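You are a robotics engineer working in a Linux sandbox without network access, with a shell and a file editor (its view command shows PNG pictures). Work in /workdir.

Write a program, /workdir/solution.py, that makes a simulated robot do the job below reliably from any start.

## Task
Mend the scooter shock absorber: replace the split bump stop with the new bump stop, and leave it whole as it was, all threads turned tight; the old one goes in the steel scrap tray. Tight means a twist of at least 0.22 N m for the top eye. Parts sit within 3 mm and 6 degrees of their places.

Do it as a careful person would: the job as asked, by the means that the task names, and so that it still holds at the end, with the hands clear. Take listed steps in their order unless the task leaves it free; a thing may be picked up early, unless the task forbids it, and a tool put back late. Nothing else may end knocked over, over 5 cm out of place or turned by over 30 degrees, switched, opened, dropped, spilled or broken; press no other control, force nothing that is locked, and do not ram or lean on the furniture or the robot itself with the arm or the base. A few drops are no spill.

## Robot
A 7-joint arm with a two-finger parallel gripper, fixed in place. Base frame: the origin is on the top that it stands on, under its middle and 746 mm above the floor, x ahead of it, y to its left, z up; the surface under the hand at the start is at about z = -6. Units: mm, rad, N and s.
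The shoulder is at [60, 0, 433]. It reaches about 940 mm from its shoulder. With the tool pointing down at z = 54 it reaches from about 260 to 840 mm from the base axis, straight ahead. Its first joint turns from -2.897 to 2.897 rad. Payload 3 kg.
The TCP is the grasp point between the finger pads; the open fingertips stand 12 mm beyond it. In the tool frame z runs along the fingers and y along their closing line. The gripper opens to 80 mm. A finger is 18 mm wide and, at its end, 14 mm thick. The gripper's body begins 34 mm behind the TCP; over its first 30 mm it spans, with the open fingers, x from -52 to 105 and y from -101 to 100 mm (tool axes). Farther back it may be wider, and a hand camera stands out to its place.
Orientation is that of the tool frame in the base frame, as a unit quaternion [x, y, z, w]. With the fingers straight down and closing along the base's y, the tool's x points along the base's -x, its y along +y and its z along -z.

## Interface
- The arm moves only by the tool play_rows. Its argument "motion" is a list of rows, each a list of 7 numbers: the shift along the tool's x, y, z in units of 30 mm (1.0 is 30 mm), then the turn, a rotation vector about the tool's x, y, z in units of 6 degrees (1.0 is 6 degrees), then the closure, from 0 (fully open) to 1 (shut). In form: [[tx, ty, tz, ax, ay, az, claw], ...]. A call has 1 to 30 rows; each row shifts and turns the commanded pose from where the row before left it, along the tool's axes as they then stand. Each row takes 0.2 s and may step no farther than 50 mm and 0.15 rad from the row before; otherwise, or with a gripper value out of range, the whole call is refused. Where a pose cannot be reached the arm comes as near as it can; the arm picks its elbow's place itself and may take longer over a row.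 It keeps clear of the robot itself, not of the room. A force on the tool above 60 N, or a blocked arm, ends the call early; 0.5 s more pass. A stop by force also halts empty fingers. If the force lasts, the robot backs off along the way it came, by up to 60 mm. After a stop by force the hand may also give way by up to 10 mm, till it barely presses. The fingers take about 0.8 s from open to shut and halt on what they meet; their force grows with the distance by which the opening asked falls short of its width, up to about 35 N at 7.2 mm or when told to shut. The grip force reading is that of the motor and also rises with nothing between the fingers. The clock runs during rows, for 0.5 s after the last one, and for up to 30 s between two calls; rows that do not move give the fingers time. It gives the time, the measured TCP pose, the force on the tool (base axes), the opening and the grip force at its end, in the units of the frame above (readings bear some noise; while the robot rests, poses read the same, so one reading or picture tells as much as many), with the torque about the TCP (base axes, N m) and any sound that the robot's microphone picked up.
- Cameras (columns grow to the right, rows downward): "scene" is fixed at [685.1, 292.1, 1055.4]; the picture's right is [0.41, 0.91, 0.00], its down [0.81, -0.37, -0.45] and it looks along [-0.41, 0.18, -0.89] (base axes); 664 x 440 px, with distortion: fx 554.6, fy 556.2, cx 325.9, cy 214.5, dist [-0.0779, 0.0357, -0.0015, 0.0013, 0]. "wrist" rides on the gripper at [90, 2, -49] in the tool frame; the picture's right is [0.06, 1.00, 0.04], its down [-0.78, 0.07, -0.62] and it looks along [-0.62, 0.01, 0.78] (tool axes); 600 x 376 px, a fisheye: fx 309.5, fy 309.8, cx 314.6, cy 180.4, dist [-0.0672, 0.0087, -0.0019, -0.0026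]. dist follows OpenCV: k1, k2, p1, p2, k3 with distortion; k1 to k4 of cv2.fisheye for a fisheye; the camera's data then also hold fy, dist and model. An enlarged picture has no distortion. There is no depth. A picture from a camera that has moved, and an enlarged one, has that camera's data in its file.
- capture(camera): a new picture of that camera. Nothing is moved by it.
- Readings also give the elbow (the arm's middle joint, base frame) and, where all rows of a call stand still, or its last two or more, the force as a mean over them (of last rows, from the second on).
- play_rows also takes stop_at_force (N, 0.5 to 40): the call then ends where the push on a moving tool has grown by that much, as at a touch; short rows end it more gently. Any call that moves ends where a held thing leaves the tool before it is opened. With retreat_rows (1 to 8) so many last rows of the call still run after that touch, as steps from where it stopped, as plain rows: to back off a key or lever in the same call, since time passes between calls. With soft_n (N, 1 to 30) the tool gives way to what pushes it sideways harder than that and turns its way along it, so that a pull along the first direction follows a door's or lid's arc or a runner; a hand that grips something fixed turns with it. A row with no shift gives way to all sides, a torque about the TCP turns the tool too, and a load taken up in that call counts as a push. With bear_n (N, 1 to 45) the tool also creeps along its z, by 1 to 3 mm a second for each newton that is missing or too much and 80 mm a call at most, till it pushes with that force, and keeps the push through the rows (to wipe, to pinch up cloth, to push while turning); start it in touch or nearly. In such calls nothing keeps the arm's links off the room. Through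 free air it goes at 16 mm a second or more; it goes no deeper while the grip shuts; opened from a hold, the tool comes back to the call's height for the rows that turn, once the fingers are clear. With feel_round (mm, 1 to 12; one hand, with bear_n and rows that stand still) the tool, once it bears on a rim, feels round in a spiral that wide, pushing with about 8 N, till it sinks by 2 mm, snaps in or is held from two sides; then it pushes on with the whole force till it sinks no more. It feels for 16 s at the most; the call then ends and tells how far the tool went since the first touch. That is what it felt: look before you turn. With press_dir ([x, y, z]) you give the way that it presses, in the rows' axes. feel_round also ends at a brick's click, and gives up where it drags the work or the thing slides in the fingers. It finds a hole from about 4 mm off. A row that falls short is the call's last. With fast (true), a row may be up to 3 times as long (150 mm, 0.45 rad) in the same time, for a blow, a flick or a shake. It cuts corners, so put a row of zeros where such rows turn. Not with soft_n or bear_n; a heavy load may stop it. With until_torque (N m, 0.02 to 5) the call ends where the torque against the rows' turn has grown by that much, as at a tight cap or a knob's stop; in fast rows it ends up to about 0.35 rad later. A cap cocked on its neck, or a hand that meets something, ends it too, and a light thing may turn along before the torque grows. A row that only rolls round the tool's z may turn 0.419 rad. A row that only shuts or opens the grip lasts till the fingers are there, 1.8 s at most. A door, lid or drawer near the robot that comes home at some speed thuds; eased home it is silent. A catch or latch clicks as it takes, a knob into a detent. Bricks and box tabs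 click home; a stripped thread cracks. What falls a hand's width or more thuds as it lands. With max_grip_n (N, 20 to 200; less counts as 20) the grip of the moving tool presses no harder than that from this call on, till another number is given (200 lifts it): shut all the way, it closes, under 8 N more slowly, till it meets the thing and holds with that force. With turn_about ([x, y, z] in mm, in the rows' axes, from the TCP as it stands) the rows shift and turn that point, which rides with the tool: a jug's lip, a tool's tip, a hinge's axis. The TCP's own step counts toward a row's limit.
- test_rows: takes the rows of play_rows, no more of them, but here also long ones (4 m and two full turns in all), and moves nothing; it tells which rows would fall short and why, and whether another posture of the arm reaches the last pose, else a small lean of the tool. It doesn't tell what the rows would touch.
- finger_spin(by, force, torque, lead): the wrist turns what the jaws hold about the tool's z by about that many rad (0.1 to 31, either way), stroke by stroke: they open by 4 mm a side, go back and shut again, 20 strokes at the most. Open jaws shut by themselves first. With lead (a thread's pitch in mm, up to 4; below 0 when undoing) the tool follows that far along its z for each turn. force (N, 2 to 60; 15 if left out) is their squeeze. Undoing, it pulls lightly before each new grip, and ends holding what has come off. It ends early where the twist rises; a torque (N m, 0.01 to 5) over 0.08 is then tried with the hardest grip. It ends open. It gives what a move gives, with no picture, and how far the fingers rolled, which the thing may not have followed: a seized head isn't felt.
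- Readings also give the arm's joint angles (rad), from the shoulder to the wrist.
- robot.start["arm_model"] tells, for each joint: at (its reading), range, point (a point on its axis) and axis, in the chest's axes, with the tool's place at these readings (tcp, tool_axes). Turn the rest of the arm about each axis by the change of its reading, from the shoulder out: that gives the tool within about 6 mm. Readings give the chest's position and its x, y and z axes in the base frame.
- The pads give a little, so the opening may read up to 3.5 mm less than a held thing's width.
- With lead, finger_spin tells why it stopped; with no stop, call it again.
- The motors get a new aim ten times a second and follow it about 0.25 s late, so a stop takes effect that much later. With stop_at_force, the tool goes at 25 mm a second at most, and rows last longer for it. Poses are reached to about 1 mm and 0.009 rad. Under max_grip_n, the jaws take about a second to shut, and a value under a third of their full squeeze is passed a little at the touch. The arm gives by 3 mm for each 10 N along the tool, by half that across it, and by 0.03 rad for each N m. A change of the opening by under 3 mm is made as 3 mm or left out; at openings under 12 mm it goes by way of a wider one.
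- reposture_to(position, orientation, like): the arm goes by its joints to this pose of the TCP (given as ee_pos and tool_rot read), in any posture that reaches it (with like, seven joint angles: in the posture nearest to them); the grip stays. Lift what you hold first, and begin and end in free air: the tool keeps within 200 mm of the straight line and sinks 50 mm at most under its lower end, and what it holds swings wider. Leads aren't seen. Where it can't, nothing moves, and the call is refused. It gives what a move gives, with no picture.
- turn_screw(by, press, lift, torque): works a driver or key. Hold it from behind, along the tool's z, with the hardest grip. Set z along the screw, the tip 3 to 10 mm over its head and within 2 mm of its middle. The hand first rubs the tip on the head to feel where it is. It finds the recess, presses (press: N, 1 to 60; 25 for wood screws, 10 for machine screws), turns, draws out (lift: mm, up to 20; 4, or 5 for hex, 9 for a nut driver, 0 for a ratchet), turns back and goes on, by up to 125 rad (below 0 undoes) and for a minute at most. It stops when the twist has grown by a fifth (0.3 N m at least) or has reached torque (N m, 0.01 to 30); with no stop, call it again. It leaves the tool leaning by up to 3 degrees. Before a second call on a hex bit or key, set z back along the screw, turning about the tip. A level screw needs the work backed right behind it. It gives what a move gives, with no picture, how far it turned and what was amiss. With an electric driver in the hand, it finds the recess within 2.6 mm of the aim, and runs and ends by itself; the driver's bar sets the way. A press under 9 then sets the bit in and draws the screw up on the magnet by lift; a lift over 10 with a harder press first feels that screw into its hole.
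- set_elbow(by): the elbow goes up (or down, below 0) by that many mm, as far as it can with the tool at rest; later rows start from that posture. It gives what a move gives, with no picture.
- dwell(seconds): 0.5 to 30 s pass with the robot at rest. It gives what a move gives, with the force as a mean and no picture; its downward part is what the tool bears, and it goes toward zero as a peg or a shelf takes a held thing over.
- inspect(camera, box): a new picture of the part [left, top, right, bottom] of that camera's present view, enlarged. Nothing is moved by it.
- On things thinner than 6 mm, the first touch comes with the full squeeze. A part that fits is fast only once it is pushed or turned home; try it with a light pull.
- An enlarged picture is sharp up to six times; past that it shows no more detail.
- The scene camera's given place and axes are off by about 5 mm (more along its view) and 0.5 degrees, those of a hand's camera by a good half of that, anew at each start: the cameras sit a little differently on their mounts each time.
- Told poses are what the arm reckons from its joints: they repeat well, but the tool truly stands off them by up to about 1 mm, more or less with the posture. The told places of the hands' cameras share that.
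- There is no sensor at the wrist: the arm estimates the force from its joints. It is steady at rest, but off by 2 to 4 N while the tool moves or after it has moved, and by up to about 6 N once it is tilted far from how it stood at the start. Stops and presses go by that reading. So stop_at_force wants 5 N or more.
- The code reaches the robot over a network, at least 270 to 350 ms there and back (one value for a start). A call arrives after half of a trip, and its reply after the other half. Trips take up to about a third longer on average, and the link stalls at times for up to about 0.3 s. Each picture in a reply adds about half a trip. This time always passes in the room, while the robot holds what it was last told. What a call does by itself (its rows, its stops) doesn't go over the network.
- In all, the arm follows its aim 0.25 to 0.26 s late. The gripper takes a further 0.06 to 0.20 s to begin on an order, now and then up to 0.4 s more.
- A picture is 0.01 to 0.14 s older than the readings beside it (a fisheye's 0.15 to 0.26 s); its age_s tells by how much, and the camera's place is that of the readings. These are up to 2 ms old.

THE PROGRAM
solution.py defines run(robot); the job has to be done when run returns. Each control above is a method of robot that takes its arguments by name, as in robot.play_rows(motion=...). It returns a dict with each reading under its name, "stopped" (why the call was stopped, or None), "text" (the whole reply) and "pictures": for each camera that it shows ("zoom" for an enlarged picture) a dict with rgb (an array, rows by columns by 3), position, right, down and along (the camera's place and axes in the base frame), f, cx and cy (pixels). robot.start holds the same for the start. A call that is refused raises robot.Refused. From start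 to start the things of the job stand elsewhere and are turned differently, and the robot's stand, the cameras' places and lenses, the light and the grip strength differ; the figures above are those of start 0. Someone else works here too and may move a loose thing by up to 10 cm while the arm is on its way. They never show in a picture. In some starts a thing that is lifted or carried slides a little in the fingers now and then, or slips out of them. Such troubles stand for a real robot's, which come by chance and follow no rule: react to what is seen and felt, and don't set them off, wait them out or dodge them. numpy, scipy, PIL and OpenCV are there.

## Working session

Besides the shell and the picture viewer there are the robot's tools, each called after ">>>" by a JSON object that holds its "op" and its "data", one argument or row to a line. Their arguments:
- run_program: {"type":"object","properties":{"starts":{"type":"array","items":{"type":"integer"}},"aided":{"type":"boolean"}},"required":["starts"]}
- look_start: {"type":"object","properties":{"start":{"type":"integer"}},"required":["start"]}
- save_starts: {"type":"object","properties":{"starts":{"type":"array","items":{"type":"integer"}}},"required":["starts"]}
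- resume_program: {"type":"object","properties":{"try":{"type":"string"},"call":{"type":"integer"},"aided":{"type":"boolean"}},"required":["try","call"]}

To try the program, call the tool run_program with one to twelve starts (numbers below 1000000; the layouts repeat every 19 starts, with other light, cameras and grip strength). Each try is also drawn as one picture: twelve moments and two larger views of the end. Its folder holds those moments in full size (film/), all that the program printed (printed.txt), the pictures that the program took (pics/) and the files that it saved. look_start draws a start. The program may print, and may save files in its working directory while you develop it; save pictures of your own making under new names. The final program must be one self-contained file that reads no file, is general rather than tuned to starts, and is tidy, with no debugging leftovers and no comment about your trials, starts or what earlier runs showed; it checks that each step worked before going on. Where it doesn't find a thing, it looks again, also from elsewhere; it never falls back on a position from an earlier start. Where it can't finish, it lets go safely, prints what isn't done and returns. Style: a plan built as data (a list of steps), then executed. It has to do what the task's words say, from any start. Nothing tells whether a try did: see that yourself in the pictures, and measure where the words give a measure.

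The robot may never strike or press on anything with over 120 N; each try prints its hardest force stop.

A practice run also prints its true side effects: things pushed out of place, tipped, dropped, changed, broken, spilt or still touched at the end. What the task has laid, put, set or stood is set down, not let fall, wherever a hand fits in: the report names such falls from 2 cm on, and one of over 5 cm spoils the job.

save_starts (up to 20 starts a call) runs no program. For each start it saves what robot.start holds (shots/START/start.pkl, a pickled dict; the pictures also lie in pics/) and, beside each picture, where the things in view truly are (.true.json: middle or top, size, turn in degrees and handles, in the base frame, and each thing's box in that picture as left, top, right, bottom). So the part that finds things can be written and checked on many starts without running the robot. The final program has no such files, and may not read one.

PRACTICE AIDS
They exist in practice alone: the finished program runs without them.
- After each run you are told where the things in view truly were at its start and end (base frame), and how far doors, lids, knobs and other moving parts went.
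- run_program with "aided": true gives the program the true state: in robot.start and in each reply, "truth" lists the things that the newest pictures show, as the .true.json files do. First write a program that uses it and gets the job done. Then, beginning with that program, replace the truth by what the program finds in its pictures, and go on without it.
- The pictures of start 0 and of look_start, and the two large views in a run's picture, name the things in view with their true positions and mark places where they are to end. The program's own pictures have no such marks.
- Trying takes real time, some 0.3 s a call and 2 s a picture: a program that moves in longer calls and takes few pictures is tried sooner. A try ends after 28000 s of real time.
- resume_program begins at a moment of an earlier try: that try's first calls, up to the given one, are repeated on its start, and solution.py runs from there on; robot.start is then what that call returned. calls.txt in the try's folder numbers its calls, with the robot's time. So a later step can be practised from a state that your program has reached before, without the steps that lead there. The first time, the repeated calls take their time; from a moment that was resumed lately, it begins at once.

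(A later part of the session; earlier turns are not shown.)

```bash
cd /workdir && cat src/mechanic.py
```

```text
LOOKOUT_Z = 400.0
LOOKOUT_LEAN = 0.5
LOOKOUTS = [(150.0, 0.0, 0.0), (-60.0, -100.0, 0.0), (0.0, 0.0, -1.5)]     # outward, aside, twist
MORE_LOOKOUTS = [(60.0, -260.0, -0.8), (60.0, 260.0, 0.8), (0.0, 0.0, 1.5), (-40.0, 0.0, 3.0)]
TUCKED_POSTURES = [[2.8, -1.1, 0.3, 2.7, 0.0, 2.2, 1.57], [2.8, -1.1, 0.3, 2.7, 0.0, 2.2, 0.0],
                   [0.8, -1.1, 0.0, 2.7, 0.0, 2.2, 0.0]]    # from behind to the front, with the hand drawn in
LEANS = (0.0, -0.2, -0.4, 0.25, 0.5, 0.7, 0.8, np.pi / 2)


class Option(NamedTuple):
    """A pose of the hand that would serve."""

    cost: float
    pos: np.ndarray
    rot: np.ndarray
    opening: float
    body: Body = None       # the part that it takes
    square: bool = True     # whether the part can be stood upright


class Mechanic:
    """The steps of the job. Each looks how things stand first, so that it can be repeated after a mishap."""

    def __init__(self, robot):
        self.robot, self.arm = robot, Arm(robot)
        self.first_view, self.first_pose = View(robot.start["pictures"]["wrist"]), (self.arm.pos, self.arm.rot)
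        self.hand_solids = hand_solids((self.first_view.position - self.arm.pos) @ self.arm.rot)
        self.mount = np.zeros(6)
        self.bench = None
        self.posture = self.arm.joints  # the joint angles at which the absorber was measured
        self.part = self.held = None    # the part in the fingers, and its body in the tool's axes
        self.loosened = False           # whether the eye has been turned yet
        self.free_run = 0.0             # how far the eye turns on its thread, at least, before it is tight
        self.chosen = self.first_pose   # the pose chosen last
        self.unlucky = []               # chosen poses at which a step failed
        self.astray = set()             # things that were not seen lying flat, and may lean on something

    # Looking

    def capture(self, camera="wrist"):
        return self.robot.capture(camera=camera)["pictures"][camera]

    def enlarge(self, point, radius):
        """An enlarged picture of what lies round a point, from the wrist camera."""
        view, (pos, rot) = self.first_view, self.first_pose
        point = pos + rot @ self.arm.rot.T @ (point - self.arm.pos)
        half = np.clip(radius * view.density(point), 45, view.size[1] // 2 - 1)
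        middle = np.clip(view.project(point), half, view.size - half)
        box = np.r_[middle - half, middle + half].astype(int).tolist()
        return self.robot.inspect(camera="wrist", box=box)["pictures"]["zoom"]

    def view_of(self, body, margin):
        radius = np.linalg.norm(body.hull - body.middle, axis=1).max() + margin
        return View(self.enlarge(body.middle, radius), self.mount)

    def hand(self, pos, rot, *openings):
        return Body(self.hand_solids + [solid for each in openings for solid in finger_solids(round(each))], pos, rot)

    def fingers(self):
        return Body(finger_solids(round(self.arm.width)), self.arm.pos, self.arm.rot)

    def load(self):
        return self.held.moved(self.arm.pos, self.arm.rot)

    def lookouts(self, middle, places=LOOKOUTS):
        """Takes the camera from one high place over the table to the next."""
        arm = self.arm
        yaw, distance = arm.rest_yaw(middle), apart(middle, arm.shoulder)
        self.rise(hand_rot(hand_yaw(arm.aim_rot), np.clip(lean_for(arm.aim_rot[2]), 0.0, LOOKOUT_LEAN)))
        for outward, aside, twist in places:
            distant = np.clip(distance + outward, 280.0, 580.0)
            pos = at_height(arm.shoulder - turn(UP * yaw) @ [distant, aside, 0.0], LOOKOUT_Z)
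            arm.move((pos, hand_rot(yaw + twist, LOOKOUT_LEAN * (twist < 2.0))), rest=2)
            if arm.reading["stopped"]:
                raise Failed("the way to a lookout was blocked")
            yield self.capture()

    def find_on_table(self, thing, point):
        guesses = self.bench.rests(thing, point)
        view = self.view_of(guesses[0], 25.0)
        others = [self.fingers(), *self.bench.obstacles(but=thing)] + ([self.load()] if self.arm.holding else [])
        screens = [body for body in others if body.hides(guesses[0].hull, view.position, 20.0).any()]
        spread = [8.0, 8.0, 1.5 * (thing is not TRAY), 0.0, 0.0, 0.2, 0.03 * (thing is TRAY)]
        body = recognise(view, thing, guesses, 20.0, spread, screens)
        if body is None and thing in self.astray - {TRAY}:
            spread[2:5] = 3.0, 0.15, 0.15
            body = recognise(view, thing, self.bench.leanings(thing, point), 20.0, spread, screens)
        return body

    def find_on_rod(self, part, upside_down):
        """The part at any height on the rod, upright or else cocked."""
        bench, seated = self.bench, self.bench.seated(part)
        view, screens = self.view_of(seated.moved(UP * 8.0), 18.0), [bench.rod, self.fingers()]
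        rots = [turn(UP * yaw) for yaw in YAWS / 2] if part is EYE else [turn(LEFT * np.pi * upside_down)]
        lifts = np.arange(0.0, bench.tip[2] - seated.pos[2], 8.0 if part is EYE else 3.0)
        upright = [seated.moved(UP * lift, rot, seated.middle) for lift in lifts for rot in rots]
        tilts = turn(0.3 * heading(YAWS[::3]))
        cocked = [body.moved(rot=tilt, about=body.pos) for body in upright[::2] for tilt in tilts]
        return (recognise(view, part, upright, 4.0, [0.5, 0.5, 4.0, 0.02, 0.02, 0.2], screens)
                or recognise(view, part, cocked, 6.0, [2.0, 2.0, 4.0, 0.15, 0.15, 0.2], screens))

    def find_in_hand(self):
        """Measures how the part lies in the fingers, in which it may have tilted or slid down."""
        pos, rot, strain = self.arm.pos, self.arm.rot, np.ones(3)
        if self.part.soft:
            strain[1] = (self.arm.width + 0.5) / (self.part.width * self.bench.scale)
        expected = self.held.moved(pos, rot * strain)
        tilts, sags = np.array(list(product(np.arange(-8, 9) * 0.06, (0.0, 4.0, 8.0, 12.0, 16.0)))).T
        guesses = [expected.moved(-UP * sag, turn(rot[:, 1] * tilt), expected.place(UP * self.part.waist))
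                   for tilt, sag in zip(tilts, sags)]
        body = recognise(self.view_of(expected, 14.0), self.part, guesses, 6.0 + 0.12 * self.part.height,
                         [3.0, 0.4, 3.0, 0.01, 0.15, 0.01], [self.fingers()], rot, 0.3 * np.abs(tilts) + 0.002 * sags)
        if body is not None:
            self.held = body.moved(-pos).moved(rot=(rot / strain).T)

    def take_stock(self, *wanted):
        """Looks over the table until the wanted things and the known ones have been seen twice at one place."""
        bench = self.bench
        sightings = {thing: [body] for thing, body in bench.things.items() if not bench.on_rod(body)}
        sightings |= {thing: [] for thing in wanted if thing not in bench.things}
        for count, picture in enumerate(self.lookouts(bench.tip, LOOKOUTS + MORE_LOOKOUTS), 1):
            view = View(picture, self.mount)
            for thing, earlier in list(sightings.items()):
                points = [body.middle for body in earlier]
                points.extend(bench.strangers(view, thing, [self.fingers(), *bench.obstacles(but=thing)])[:3])
                if thing in self.astray:
                    points.extend(bench.strangers(view, thing, [self.fingers(), bench.leaflet, STAND])[:10])
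                finds = (self.find_on_table(thing, point) for point in points if view.shows(view.project(point), 10.0))
                body = next(filter(None, finds), None)
                if body and any(apart(body.middle, each.middle) < 8.0 * thing.slack for each in earlier):
                    bench.things[thing] = body
                    del sightings[thing]
                elif body:
                    earlier.append(body)
            if not sightings or (count >= len(LOOKOUTS) and sightings.keys().isdisjoint(wanted)):
                return
        for thing in sightings.keys() - bench.things.keys():
            if not sightings[thing]:
                self.astray.add(thing)
                raise Failed(f"the {thing.name} was not found")
            bench.things[thing] = sightings[thing][-1]

    def check_rod(self, part):
        """Looks whether, and how, a part sits on the rod."""
        bench = self.bench
        last = bench.things.pop(part, bench.seated(part))
        self.go_over_rod(max(bench.tip[2] + 10.0, bench.seated(part).top) + 32.0)
        body = self.find_on_rod(part, last.axis[2] < 0.0 and not part.reversible)
        if body is not None:
            bench.things[part] = body.moved(UP * np.clip(bench.seated(part).bottom - body.bottom, 0.0, 3.0))
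        return body is not None

    def check_table(self, thing, rot):
        """Looks from close above whether a thing lies where it should, and notes how it lies."""
        expected = self.bench.things[thing]
        height = (70.0 if thing is TRAY else 45.0) - 100.0 * min(lean_for(rot[2]), 0.0)
        self.go(at_height(expected.middle, expected.top + height), rot)
        body = self.find_on_table(thing, expected.middle)
        if body is None:
            del self.bench.things[thing]
            self.unlucky.append(self.chosen)
            self.take_stock(thing)
            if apart(self.bench.things[thing].middle, expected.middle) < 15.0:
                self.astray.add(thing)
            return False
        self.bench.things[thing] = body
        return np.linalg.norm(body.middle - expected.middle) < 8.0 * thing.slack

    # Moving

    def route(self, pos, rot):
        """A way to a pose: up, across with the fingers down and clear of all that stands, and down."""
        start, start_rot = self.arm.aim_pos, self.arm.aim_rot
        if apart(start, pos) < 25.0 and np.linalg.norm(rotvec(rot @ start_rot.T)) < 0.35:
            return [(at_height(pos if pos[2] < start[2] else start, max(pos[2], start[2])), rot), (pos, rot)]
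        rots = [start_rot, hand_rot(hand_yaw(start_rot)), hand_rot(hand_yaw(rot)), rot]
        load = [self.hand(np.zeros(3), np.eye(3), 0.0)] + [self.held] * self.arm.holding
        hang = -min(body.moved(rot=each).bottom for body in load for each in rots)
        z = max(self.bench.summit() + hang + 25.0, pos[2])
        first, last = at_height(start, max(z, start[2])), at_height(pos, z)
        return [*zip([first, self.arm.in_range(first), self.arm.in_range(last), last], rots), (pos, rot)]

    def travel(self, *poses):
        stopped = self.arm.move(*poses, speed=18.0 if self.arm.holding else 35.0, rest=2)
        if stopped:
            raise Failed(f"the hand was held up on its way: {stopped}")

    def go(self, pos, rot):
        self.travel(*self.route(pos, rot))

    def rise(self, rot):
        """Rises into free air; close to the robot's body, that takes a step outward too."""
        arm = self.arm
        high = at_height(arm.aim_pos, max(LOOKOUT_Z, arm.aim_pos[2]))
        if arm.move((high, rot), speed=18.0) == "out of reach":
            arm.move((arm.in_range(high), rot), speed=18.0)
        if arm.pos[2] < 260.0:
            raise Failed("the hand does not get up into free air")

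    def unwind(self):
        """Rises, turns the fingers down and takes about the posture of the survey."""
        arm = self.arm
        self.rise(arm.aim_rot)
        high = arm.in_range(at_height(arm.aim_pos, LOOKOUT_Z))
        arm.reposture(high, hand_rot(arm.rest_yaw(high)), self.posture)

    def go_over_rod(self, z):
        """Goes over the rod in about the posture of the survey, since the arm's errors change with its posture."""
        arm, tip = self.arm, self.bench.tip
        rot = hand_rot(arm.rest_yaw(tip))
        self.go(at_height(tip, z), rot)
        if abs(arm.joints[2] - self.posture[2]) > 0.8:
            self.unwind()
            self.go(at_height(tip, z), rot)

    def choose(self, options, obstacles):
        """The cheapest of the options that the hand has room and reach for."""
        arm, bench, queue, tests_left = self.arm, self.bench, [], 60
        now = arm.twist(arm.aim_pos, hand_yaw(arm.aim_rot))
        for i, (cost, pos, rot, *_) in enumerate(options):
            twist = arm.twist(pos, hand_yaw(rot))
            outward = -rot[:, 2] @ heading(arm.rest_yaw(pos))
            cost += 100.0 * max(0.0, outward - apart(pos, arm.shoulder) / 900.0)
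            cost += 60.0 * sum(apart(pos, at) < 50.0 and np.sum(rot * way) > 2.85 for at, way in self.unlucky)
            if abs(twist - arm.MID_TWIST) < 2.7:
                heapq.heappush(queue, (cost + 2.0 * abs(twist) + abs(twist - now), i, False))
        while queue and tests_left:
            cost, i, has_room = heapq.heappop(queue)
            _, pos, rot, opening, *_ = options[i]
            if has_room:
                if arm.reaches(*self.route(pos, rot)):
                    self.chosen = pos, rot
                    return options[i]
                tests_left -= 1
                continue
            hand = self.hand(pos, rot, opening, opening - 16.0)
            if hand.bottom > bench.level + 1.0 and hand.gap(bench.rod) > 1.0:
                room = min(hand.gap(body) for body in obstacles)
                cost += 50.0 * (Body(FOREARM_SWEEP, pos, rot).depth(bench.tip) > 0.0)
                if room > -6.0:
                    heapq.heappush(queue, (cost + max(0.0, 14.0 - room) ** 2 / 4 - 40.0 * min(room, 0.0), i, True))
        raise Failed("the hand has no room or no reach there")

    def approach(self, thing, plan):
        """Goes over a thing on the table, planning anew until it is seen to lie where it was; returns the plan."""
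        if thing not in self.bench.things:
            self.take_stock(thing)
        for _ in range(5):
            if self.check_table(thing, plan().rot):
                return plan()
        raise Failed(f"the {thing.name} does not stay where it is")

    # Handling

    def grips(self, part, body):
        """The ways to take a part with the jaws closing level; they close askew only where nothing else fits."""
        bench, options = self.bench, []
        on_rod = bench.on_rod(body)
        standing = abs(body.axis[2]) > (0.75 if on_rod else 0.93)
        all_round = standing and part is not EYE
        along = self.arm.rest_yaw(body.pos) if all_round else bearing(body.rot[:, 0] if standing else body.axis)
        ends = [body]
        if part.reversible and not standing:
            ends.append(body.moved(rot=turn(body.rot[:, 1] * np.pi), about=body.place(UP * part.height / 2)))
        floor = max(body.bottom, bench.level) if body.axis[2] > 0.75 else bench.level
        height, waist = part.height * bench.scale, part.waist * bench.scale
        highest = height - waist + FINGERTIP - min(0.45 * height, 9.0)
        under_palm = bench.tip[2] + 4.0 - PALM - bench.seated(part).pos[2] - waist
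        for end, offset, lean in product(ends, YAWS, LEANS):
            square = all_round or abs(np.sin(offset)) < 0.1
            if (on_rod and part is EYE and (lean or not square)) or not (square or end is body):
                continue
< truncated lines 275-330 >
...+ UP * rise
        if all(arm.move((top, arm.aim_rot), speed=5.0, stop_at_force=25) for _ in range(3)):
            raise Failed(f"the {self.part.name} does not come free")

    def pose_over(self, point, yaw, lean=None):
        """The hand's pose that stands the held part on a point; one held by its foot goes upside down."""
        if lean is None:
            lean = lean_for(self.held.axis)
            lean = lean if abs(lean) < 1.9 else wrap(lean + np.pi)
        rot = hand_rot(yaw, lean)
        body = self.held.moved(rot=rot)
        return point - at_height(body.pos if body.axis[2] > 0.99 else body.middle, body.bottom), rot

    def set_down(self, pos, rot):
        """Lowers the held part until it touches, lets go and rises."""
        arm = self.arm
        self.go(pos + UP * 10.0, rot)
        if not arm.sink(pos[2] - 16.0, 5, speed=1.0):
            raise Failed(f"the {self.part.name} found nothing to stand on")
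        self.let_go()

    def let_go(self):
        arm = self.arm
        body = self.bench.things[self.part] = self.load()
        arm.jaws(max(arm.width + 16.0, np.ptp(self.held.hull[:, 1]) + 8.0))     # a squashed part springs back
        arm.move((at_height(arm.aim_pos, max(body.top + 24.0, arm.aim_pos[2])), arm.aim_rot), speed=10.0)

    def park(self, square=True):
        """Sets the held part down on a free spot of the table, upright where the grip allows it."""
        arm, bench = self.arm, self.bench
        leans = {True: None, False: np.clip(lean_for(arm.aim_rot[2]), -0.4, 0.8)}
        spots = islice(bench.parking_spots(arm.shoulder, 0.0 if square else 45.0), 5)
        place = self.choose([Option(0.3 * apart(spot, bench.tip) - 200.0 * upright,
                                    *self.pose_over(spot + UP * 4.0, yaw, leans[upright]),
                                    arm.width + 20.0, square=upright)
                             for spot, yaw, upright in product(spots, YAWS, {square, False})], bench.obstacles())
        spot = at_height(self.held.moved(place.pos, place.rot).middle, bench.level)
        self.go(place.pos + UP * 25.0, place.rot)
        if square:
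            self.find_in_hand()
        self.set_down(*self.pose_over(spot, hand_yaw(place.rot), leans[place.square]))
        self.check_table(self.part, place.rot)

    def put_on_rod(self):
        """Lowers the held part over the rod, to its seat or as far as the hand can follow it."""
        arm, bench, part = self.arm, self.bench, self.part
        seat = bench.seated(part).pos - UP * 2.0
        under = bench.seated(UNDER[part]) if part in UNDER else bench.strut

        def lowest(yaw):
            pos, rot = self.pose_over(seat, yaw)
            while (self.hand(pos, rot, FULL_OPENING).gap(bench.rod) < 2.5
                   or self.hand(pos, rot, arm.width).gap(under) < 0.5):
                pos = pos + UP * 0.5
            return pos, rot

        self.go_over_rod(bench.tip[2] + max(part.height, part.width) + 25.0)
        pos, rot = lowest(0.0)
        options = [Option(0.0, seat + spin @ (pos - seat), spin @ rot, arm.width + 16.0)
                   for spin in turn(np.outer(YAWS + arm.rest_yaw(seat), UP))]
        yaw = hand_yaw(self.choose(options, bench.obstacles(absorber=False)).rot)
        for _ in range(3):
            self.go(*self.pose_over(bench.tip + UP * 22.0, yaw))
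            self.find_in_hand()
            self.go(*self.pose_over(bench.tip + UP * 20.0, yaw))
            arm.close_in(*self.pose_over(bench.tip + UP * 3.0, yaw))
            end = lowest(yaw)[0][2]
            for _ in range(6):
                start = arm.pos[2]
                arm.sink(end, 15 if part.soft else 8, speed=1.0 if part is EYE else 3.0)
                if arm.pos[2] < end + (11.0 if part is EYE else 5.5):
                    return
                if arm.pos[2] > start - 3.0:
                    arm.play([arm.STILL] * 3, bear_n=8, feel_round=3, press_dir=(-arm.aim_rot[2]).tolist())
        raise Failed(f"the {part.name} does not go onto the rod")

    # Screwing

    def wind(self, angle, spin=0.4, torque=None):
        """Turns the held eye, stroke by stroke, clockwise if the angle is positive, or until it bears a torque."""
        arm, tip, way, done = self.arm, self.bench.tip, np.sign(angle), 0.0
        while abs(angle) - done > 0.01:
            twist = arm.twist(tip, hand_yaw(arm.aim_rot))
            stroke = min(way * (twist - arm.MID_TWIST) + np.pi / 2, abs(angle) - done, 29.9 * spin)
            if stroke < 0.01:
                arm.jaws(2.3 * EYE.width * self.bench.scale)
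                arm.roll(-way * np.pi)
                self.shut_on(EYE)
                continue
            limit = {"until_torque": max(torque - arm.torque, 0.1)} if torque else {}
            if arm.roll(way * stroke, way * stroke * PITCH / (2 * np.pi), spin, **limit):
                return
            done += stroke

    def comes_off(self):
        """Pulls lightly on the eye; if it follows, it stays lifted."""
        z = self.arm.pos[2]
        pull = UP * (z + 4.5 - self.arm.aim_pos[2])
        self.arm.shift(pull, rest=2)
        if self.arm.pos[2] > z + 2.5:
            return True
        self.arm.shift(-pull)
        return False

    def unscrew(self, turned=0.3):
        """Undoes the held eye by an angle, and on until it comes off."""
        arm, self.loosened = self.arm, True
        self.wind(-0.3, spin=0.06)
        self.wind(0.3 - turned)
        while turned < 20 * np.pi:
            stroke = wrap(arm.MID_TWIST + np.pi / 2 - arm.twist(self.bench.tip, hand_yaw(arm.aim_rot)), 1.6, np.pi)
            self.wind(-stroke)
            if self.comes_off():
                self.free_run = self.free_run or turned
                return
            turned += stroke
        raise Failed("the top eye does not come off")

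    def screw_home(self):
        """Runs the held eye down its thread until it stalls and, at rest, bears well over the torque asked."""
        arm = self.arm
        gap = self.bench.over_seat(EYE)
        arm.shift(-UP)
        self.wind(np.clip((gap - 1.0) / PITCH * 2 * np.pi, 0.0, max(self.free_run - 1.2, 0.0)))
        for _ in range(6):
            self.wind(5 * np.pi, spin=0.05, torque=TIGHTENING_TORQUE)
            borne = []
            for _ in range(8):
                arm.roll(0.02)
                borne.append(arm.torque)
                if sum(borne[-3:]) / 3 > TIGHTENING_TORQUE:
                    return
        raise Failed("the top eye does not get tight")

    # The steps

    def free_arm(self):
        """An arm that is hooked round the post on its stand swings off it backward and passes it tucked in."""
        arm = self.arm
        front, back = (at_height(arm.shoulder + 520.0 * heading(swing), arm.pos[2]) for swing in (0.8, 3.05))
        if arm.pos[0] > 0.0 or arm.reaches((front, hand_rot(arm.rest_yaw(front)))):
            return
        self.travel((back, hand_rot(arm.rest_yaw(back) - 1.9)))
        for joints in TUCKED_POSTURES:
            if not arm.reposture(*arm.pose_at(joints), joints):
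                raise Failed("the arm does not get past the post on its stand")
        self.posture = arm.joints

    def survey(self):
        """Finds the absorber, measures it and the camera's mount, and maps the table round it."""
        arm = self.arm
        middle = spot_absorber([View(picture) for picture in self.robot.start["pictures"].values()])
        if middle is None:
            ahead = arm.shoulder - heading(arm.rest_yaw(arm.pos)) * 400.0
            middle = spot_absorber([View(each) for picture in self.lookouts(ahead)
                                    for each in (picture, self.capture("scene"))])
        wide = [] if middle is None else list(self.lookouts(middle))
        middle = spot_absorber([View(picture) for picture in wide]) if wide else None
        if middle is None:
            raise Failed("the shock absorber was not found")
        yaw, pictures, rough = arm.rest_yaw(middle), [], None
        for twist, z in ((-1.5, 350.0), (-1.5, 258.0), (0.0, 258.0), (1.55, 258.0), (3.1, 258.0), (1.55, 350.0)):
            self.travel((at_height(middle, z), hand_rot(yaw + twist)))
            pictures.append(self.enlarge(at_height(middle, 130.0), 85.0))
            rough = rough or triangulate(
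                [View(picture) for picture in wide + pictures],
                [Body(BASE_SOLIDS, middle, turn(UP * angle), size)
                 for angle in np.arange(0.0, np.pi, 0.06) for size in (0.9, 0.95, 1.0, 1.05, 1.1)],
                18.0, [Body([Solid(28.0, 45.0, 200.0)], middle)])
        base, eye, self.mount = measure_absorber(pictures, rough)

        crown = eye.place(UP * EYE.height)
        arm.opening = 0.0
        arm.move((crown + UP * (FINGERTIP + 16.0), hand_rot(wrap(bearing(eye.rot[:, 0]), yaw, np.pi))), speed=20.0)
        if not arm.sink(crown[2] + FINGERTIP - 14.0, 5, speed=1.1):
            raise Failed("the top of the absorber was not felt")
        error, self.posture = UP * (arm.pos[2] - FINGERTIP - crown[2]), arm.joints
        arm.shift(UP * 15.0)
        arm.opening = FULL_OPENING
        self.mount[:3] += error @ View(pictures[0]).axes
        self.bench = Bench(base.moved(error), eye.moved(error), [View(picture, self.mount) for picture in wide])

    def find_spares(self):
        self.take_stock(TRAY, NEW_STOP)

    def locate(self, part):
        """Makes sure where a part is; tells whether that is on the rod."""
        bench = self.bench
        if part not in bench.things or bench.on_rod(bench.things[part]):
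            if self.check_rod(part):
                return True
            self.take_stock(part)
        return False

    def remove(self, part):
        if self.locate(part) or self.bench.in_tray(part):
            square = self.take(part)
            if self.bench.on_thread(part):
                if self.loosened:   # where it fell back onto its thread, it binds until it is started
                    self.wind(np.pi, spin=0.1, torque=TIGHTENING_TORQUE)
                self.unscrew()
            self.lift()
            self.park(square)

    def scrap(self, part):
        arm, bench = self.arm, self.bench
        if not self.locate(part) and bench.in_tray(part):
            return
        self.take(part)
        self.lift()

        def into_tray():
            tray = bench.things[TRAY]
            options = [Option(30.0 * lean + 0.3 * abs(along),
                              *self.pose_over(tray.place([along, 0.0, 6.0]), yaw, lean), arm.width + 16.0)
                       for along, lean, yaw in product((0.0, -25.0, 25.0), (0.0, 0.3, 0.6), YAWS[::2])]
            return self.choose(options, bench.obstacles(but=TRAY))

        place = self.approach(TRAY, into_tray)
        self.set_down(place.pos, place.rot)
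        self.check_table(part, place.rot)
        if not bench.in_tray(part):
            raise Failed(f"the {part.name} is not in the tray")

    def fit(self, part):
        """Brings a part to its seat, once the part under it has been seen to be in place."""
        bench = self.bench
        for _ in range(4):
            if not self.locate(part):
                if part in UNDER:
                    self.fit(UNDER[part])
            elif bench.is_seated(part) or bench.on_thread(part):
                return
            sunk, square = bench.has_sunk(part), self.take(part)
            self.lift()
            if square and not sunk:
                self.put_on_rod()
                self.let_go()
            else:
                self.park(square)
        raise Failed(f"the {part.name} does not sit in its place")

    def tighten(self, part):
        """Screws the eye tight. Where it can't end in line with the lower mount, its thread is started anew."""
        arm, bench = self.arm, self.bench
        for tries_left in (3, 2, 1, 0):
            self.fit(part)
            started_at = bearing(bench.things[part].rot[:, 0])
            self.take(part)
            self.screw_home()
            short = wrap(hand_yaw(arm.rot) - bearing(bench.base.rot[:, 0]), 0.0, np.pi)
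            if -0.06 < short < 0.2:
                arm.roll(max(short, 0.0), spin=0.03)
                break
            if tries_left:
                self.unscrew(max(self.free_run, 0.3))
                yaw = wrap(started_at - short + 0.07, hand_yaw(arm.aim_rot) - 1.0, np.pi)
                arm.move((arm.aim_pos + UP * 4.0, hand_rot(yaw)))
                arm.sink(arm.pos[2] - 14.0, 6, speed=1.0)
                self.let_go()
        self.let_go()
        if not self.check_rod(part) or not bench.is_seated(part):
            raise Failed("the top eye is not screwed home")

    def review(self):
        """Takes the hand clear and looks whether the old stop still lies in the tray."""
        self.take_stock()
        if not self.bench.in_tray(OLD_STOP):
            self.scrap(OLD_STOP)

    def recover(self):
        """Puts down what the fingers hold and takes the open hand clear."""
        arm = self.arm
        self.unlucky.append(self.chosen)
        with suppress(Failed, self.robot.Refused):
            if arm.holding and self.part not in self.bench.things:
                self.lift()
                self.unwind()
                self.park()
        with suppress(Failed):
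            if arm.holding:
                arm.sink(self.bench.level, 6, speed=4.0)
                self.let_go()
        arm.jaws(max(arm.width, 45.0))
        with suppress(Failed):
            self.unwind()


PLAN = [
    ("make sure that the arm is free to come forward", Mechanic.free_arm),
    ("survey the absorber and the table", Mechanic.survey),
    ("find the scrap tray and the new bump stop", Mechanic.find_spares),
    ("unscrew the top eye", Mechanic.remove, EYE),
    ("take off the top plate", Mechanic.remove, PLATE),
    ("take off the coil spring", Mechanic.remove, SPRING),
    ("take off the dust sleeve", Mechanic.remove, SLEEVE),
    ("take off the stop ring", Mechanic.remove, RING),
    ("put the split bump stop in the scrap tray", Mechanic.scrap, OLD_STOP),
    ("fit the new bump stop", Mechanic.fit, NEW_STOP),
    ("fit the stop ring", Mechanic.fit, RING),
    ("fit the dust sleeve", Mechanic.fit, SLEEVE),
    ("fit the coil spring", Mechanic.fit, SPRING),
    ("fit the top plate", Mechanic.fit, PLATE),
    ("screw the top eye on tight", Mechanic.tighten, EYE),
    ("take the hand clear and look the work over", Mechanic.review),
]
ATTEMPTS = 6


def run(robot):
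    mechanic = Mechanic(robot)
    for done, (title, step, *parts) in enumerate(PLAN):
        for _ in range(ATTEMPTS):
            try:
                step(mechanic, *parts)
                break
            except (Failed, robot.Refused) as trouble:
                print(f"{title}: {trouble}")
                mechanic.recover()
        else:
            print("Not done:", "; ".join(title for title, *_ in PLAN[done:]))
            return
    print("The shock absorber is mended.")
```

```bash
cd /workdir && sed -n 272,335p src/mechanic.py; cat src/arm.py
```

```text
            square = all_round or abs(np.sin(offset)) < 0.1
            if (on_rod and part is EYE and (lean or not square)) or not (square or end is body):
                continue
            rot = hand_rot(along + offset, lean)
            righted = lean_for(end.axis @ rot)
            if square:
                pos, span = end.place(UP * part.waist), np.ptp(body.hull @ rot[:, 1])
                cost = 25.0 * min(abs(righted), 1.9) ** 2 + 100.0 * (abs(righted) > 1.9) + 40.0 * (righted < -1.2)
                cost += 25.0 * (part is EYE and righted > 0.6)
            else:
                local = (body.hull - body.middle) @ hand_rot(along + offset)
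                between = local[np.abs(local[:, 0]) < 12.0, 1]
                pos, span = body.middle + rot[:, 1] * (between.min() + between.max()) / 2, np.ptp(between)
                cost = 130.0 + 60.0 * np.sin(2 * offset) ** 2
            rise = max(0.0, floor + 2.0 + FINGERTIP * np.cos(lean) + 9.0 * abs(np.sin(lean)) - pos[2])
            if square and abs(righted) < 0.6:
                rise = max(rise, min(under_palm, highest))
            options += [Option(cost + 25.0 * lean ** 2 - spare + 8.0 * higher, pos + UP * (rise + higher), rot,
                               min(span + spare, FULL_OPENING), end, square)
                        for spare, higher in product((20.0, 7.0), (0.0, 4.5)) if span < FULL_OPENING - 3.0]
        return options

    def shut_on(self, part):
        """Shuts the jaws; on the fixed eye they close in stages, so as not to strike it."""
        width = part.width * self.bench.scale
        if part is EYE and self.bench.on_rod(self.bench.things[EYE]):
            self.arm.jaws(width + 5.0, width + 1.0)
        self.arm.jaws(0.0, max_grip_n=part.squeeze)
        if self.arm.width < 0.6 * width:
            raise Failed(f"the jaws missed the {part.name}")
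        self.arm.holding = True

    def take(self, part):
        """Takes hold of a part just seen on the rod, or lying on the table; tells whether the grip is square."""
        arm, bench = self.arm, self.bench
        on_rod = bench.on_rod(bench.things[part])

        def plan():
            option = self.choose(self.grips(part, bench.things[part]), bench.obstacles(part, absorber=not on_rod))
            arm.opening = option.opening
            return option

        grip = plan() if on_rod else self.approach(part, plan)
        self.go(at_height(grip.pos, max(bench.tip[2] * on_rod, grip.body.top) + 24.0), grip.rot)
        arm.close_in(grip.pos + UP * 4.0, grip.rot)
        arm.shift(-UP * 4.0, stop_at_force=10)
        self.shut_on(part)
        held = grip.body.moved(-arm.pos).moved(rot=arm.rot.T)
        held = held.moved(rot=turn(unit(np.cross(LEFT, held.axis)) * held.axis[1] * grip.square))
        self.part, self.held = part, held.moved(-LEFT * held.middle[1])     # the jaws square and centre it
        return grip.square

    def lift(self):
        """Lifts the held part off the rod or the table."""
        arm, bench = self.arm, self.bench
        body = self.load()
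        rise = max(bench.tip[2] + 8.0 - body.bottom, 0.0) if bench.on_rod(body) else 15.0
        bench.things.pop(self.part, None)
        top = arm.aim_pos + UP * rise
        if all(arm.move((top, arm.aim_rot), speed=5.0, stop_at_force=25) for _ in range(3)):
            raise Failed(f"the {self.part.name} does not come free")

    def pose_over(self, point, yaw, lean=None):
        """The hand's pose that stands the held part on a point; one held by its foot goes upside down."""
"""Replaces the split bump stop of a scooter shock absorber.

The absorber is surveyed with the wrist camera, taken apart down to the bump stop, and built up
again with the new stop. Things are found by fitting simple solids to the edges in the pictures.
PLAN, at the end, lists the steps. Lengths are in mm and angles in rad.
"""
import heapq
from contextlib import suppress
from copy import copy
from dataclasses import dataclass
from functools import cache, cached_property
from itertools import cycle, islice, product
from typing import NamedTuple

import cv2
import numpy as np
from scipy import ndimage
from scipy.spatial.transform import Rotation

AHEAD, LEFT, UP = np.eye(3)
FINGERTIP = 12.0
PALM = 37.4
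FULL_OPENING = 80.0


class Failed(Exception):
    """A step did not work."""


class Slipped(Failed):
    """The held part has left the fingers."""


def unit(v):
    return v / (np.linalg.norm(v, axis=-1, keepdims=True) + 1e-12)


def turn(rotvec):
    return Rotation.from_rotvec(rotvec).as_matrix()


def rotvec(matrix):
    return Rotation.from_matrix(matrix).as_rotvec()


def wrap(angle, middle=0.0, period=2 * np.pi):
    return (angle - middle + period / 2) % period - period / 2 + middle


def heading(angle):
    return np.stack([np.cos(angle), np.sin(angle), np.zeros_like(angle)], axis=-1)


def bearing(vector):
    return np.arctan2(vector[1], vector[0])


def at_height(point, z):
    return np.array([point[0], point[1], z], float)


def apart(one, other):
    """The level distance between points."""
    return np.linalg.norm((one - other)[..., :2], axis=-1)


def hand_rot(yaw, lean=0.0):
    """Fingers down with the camera on the side `yaw`; a lean lifts the camera over them."""
    return turn(UP * yaw) @ np.diag([1.0, -1.0, -1.0]) @ turn(LEFT * lean)


def hand_yaw(rot):
    return np.arctan2(rot[0, 1], -rot[1, 1])


def lean_for(upward):
    """The hand's lean at which a direction in the tool's axes points up."""
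    return np.arctan2(upward[0], -upward[2])


class Arm:
    """Moves the hand to poses in the base frame and keeps track of the commanded pose."""

    MID_TWIST = 0.785
    STILL = (np.zeros(3), np.zeros(3))

    def __init__(self, robot):
        self.robot = robot
        self.reading = robot.start
        self.aim_pos, self.aim_rot = self.pos, self.rot
        self.opening = FULL_OPENING
        self.holding = False
        self.idle_torques = []
        self.shoulder = np.add(robot.start["arm_model"]["point"][0], robot.start["chest position"])

    @property
    def pos(self):
        return np.array(self.reading["ee_pos"], float)

    @property
    def rot(self):
        return Rotation.from_quat(self.reading["tool_rot"]).as_matrix()

    @property
    def joints(self):
        return list(self.reading["joint angles"])

    @property
    def width(self):
        return self.reading["width"]

    @property
    def torque(self):
        """The torque on the hand about the upright, less what the empty hand has read lately."""
        return self.reading["ft_torque"][2] - float(np.median(self.idle_torques[-40:]))

    def rest_yaw(self, point):
        """The yaw at which the camera is on the robot's side of the hand."""
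        return bearing(point - self.shoulder) + np.pi

    def twist(self, point, yaw):
        """How far the wrist is turned from its rest, within the range of the last joint."""
        return wrap(yaw - self.rest_yaw(point), self.MID_TWIST)

    def in_range(self, point):
        """The nearest point at which the hand is free to rise and to turn with its fingers down."""
        distance = apart(point, self.shoulder)
        return point + heading(self.rest_yaw(point)) * (distance - np.clip(distance, 340.0, 760.0))

    def pose_at(self, joints):
        """The hand's position and rotation at these joint angles."""
        model = self.robot.start["arm_model"]
        pos, rot = np.array(model["tcp"]), np.transpose(model["tool_axes"])
        for i in reversed(range(len(joints))):
            spin = turn(np.multiply(model["axis"][i], joints[i] - model["at"][i]))
            pos, rot = model["point"][i] + spin @ (pos - model["point"][i]), spin @ rot
        return pos + self.robot.start["chest position"], rot

    def rows(self, steps):
        claw = 1.0 - self.opening / FULL_OPENING
        return [np.r_[shift / 30.0, spin / np.radians(6.0), claw].tolist() for shift, spin in steps]

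    def steps(self, poses, speed, spin, rest):
        """Steps of (shift, turn) through (position, rotation) poses; long ones swing round the shoulder."""
        steps, pos, rot = [], self.aim_pos, self.aim_rot
        for goal in poses:
            ends = []
            for end_pos, end_rot in ((pos, rot), goal):
                yaw, lean, swing = hand_yaw(end_rot), lean_for(end_rot[2]), self.rest_yaw(end_pos)
                yaw = swing + self.twist(end_pos, yaw)
                swing *= apart(pos, goal[0]) > 250.0
                ends.append(np.r_[turn(-UP * swing) @ (end_pos - self.shoulder), swing,
                                  yaw, lean, rotvec(hand_rot(yaw, lean).T @ end_rot)])
            way = ends[1] - ends[0]
            length = np.linalg.norm([*way[:3], way[3] * max(np.linalg.norm(end[:2]) for end in ends)])
            count = int(np.ceil(max(length / speed, np.linalg.norm(way[4:]) / spin) - 1e-6))
            for state in np.linspace(*ends, count + 1)[1:]:
                next_pos = self.shoulder + turn(UP * state[3]) @ state[:3]
                next_rot = hand_rot(*state[4:6]) @ turn(state[6:])
                steps.append((rot.T @ (next_pos - pos), rotvec(rot.T @ next_rot)))
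                pos, rot = next_pos, next_rot
            steps += [self.STILL] * (rest if count else 0)
        return steps or [self.STILL]

    def play(self, steps, **options):
        """Plays steps; returns why they were stopped, or None."""
        for first in range(0, len(steps), 30):
            batch = steps[first:first + 30]
            self.reading = self.robot.play_rows(motion=self.rows(batch), **options)
            path = [(self.aim_pos, self.aim_rot)]
            for shift, spin in batch:
                pos, rot = path[-1]
                path += [(pos + rot @ shift * part, rot @ turn(spin * part)) for part in np.linspace(0.05, 1, 20)]
            stopped, text, pos, rot = self.reading["stopped"], self.reading["text"], self.pos, self.rot
            if "out of reach" in text:
                stopped = stopped or "out of reach"
            if "measured one" in text or "out of reach" in text or "bear_n" in options:
                self.aim_pos, self.aim_rot = pos, rot
            elif stopped:
                self.aim_pos, self.aim_rot = min(path, key=lambda pose: np.hypot(
                    np.linalg.norm(pose[0] - pos), 100 * np.linalg.norm(pose[1] - rot)))
            else:
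                self.aim_pos, self.aim_rot = path[-1]
            if not self.holding:
                self.idle_torques.append(self.reading["ft_torque"][2])
            elif self.width < 6.0 or "left the tool" in text:
                self.holding = False
                raise Slipped("the part slipped out of the fingers")
            if stopped:
                return stopped
        return None

    def move(self, *poses, speed=35.0, spin=0.14, rest=1, **options):
        return self.play(self.steps(poses, speed, spin, rest), **options)

    def reaches(self, *poses):
        ways = (self.steps(poses, 35.0 * coarse, 0.14 * coarse, 0) for coarse in np.arange(1.0, 9.0, 0.25))
        rows = self.rows(next(steps for steps in ways if len(steps) <= 30))
        return "every row is in reach" in self.robot.test_rows(motion=rows)["text"]

    def reposture(self, pos, rot, like):
        """Goes to a pose by the joints, in the posture nearest to the angles `like`; tells whether the arm could."""
        try:
            self.reading = self.robot.reposture_to(position=pos.tolist(), like=like,
                                                   orientation=Rotation.from_matrix(rot).as_quat().tolist())
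        except self.robot.Refused:
            return False
        self.aim_pos, self.aim_rot = (self.pos, self.rot) if self.reading["stopped"] else (pos, rot)
        return True

    def shift(self, by, **options):
        return self.move((self.aim_pos + by, self.aim_rot), **options)

    def sink(self, z, force, speed=3.0):
        """Goes straight down to a height; tells whether something was touched on the way."""
        return bool(self.shift(UP * (z - self.pos[2]), speed=speed, stop_at_force=force))

    def close_in(self, pos, rot):
        """Comes down on a pose in short stages, making up for what the arm's friction leaves over."""
        shift, spin = np.zeros(3), np.zeros(3)
        for gap in (10.0, 5.0, 0.0):
            if self.move((pos + UP * gap + shift, turn(spin) @ rot), speed=5.0, stop_at_force=10):
                raise Failed("the hand met something on its way down")
            shift += pos + UP * gap - self.pos
            spin += rotvec(rot @ self.rot.T)

    def roll(self, angle, sink=0.0, spin=0.4, **options):
        """Turns about the fingers' axis, clockwise as seen from the wrist."""
        count = max(1, int(np.ceil(abs(angle) / spin)))
        return self.play([(UP * sink * (i == 0), UP * angle / count) for i in range(count)], **options)

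    def jaws(self, *openings, **options):
        """Sets the jaws to one opening after the other."""
        self.holding, rows = False, []
        for opening in openings:
            self.opening = min(opening, FULL_OPENING)
            rows += self.rows([self.STILL])
        self.reading = self.robot.play_rows(motion=rows, **options)
        if self.reading["stopped"]:
            self.aim_pos, self.aim_rot = self.pos, self.rot
```

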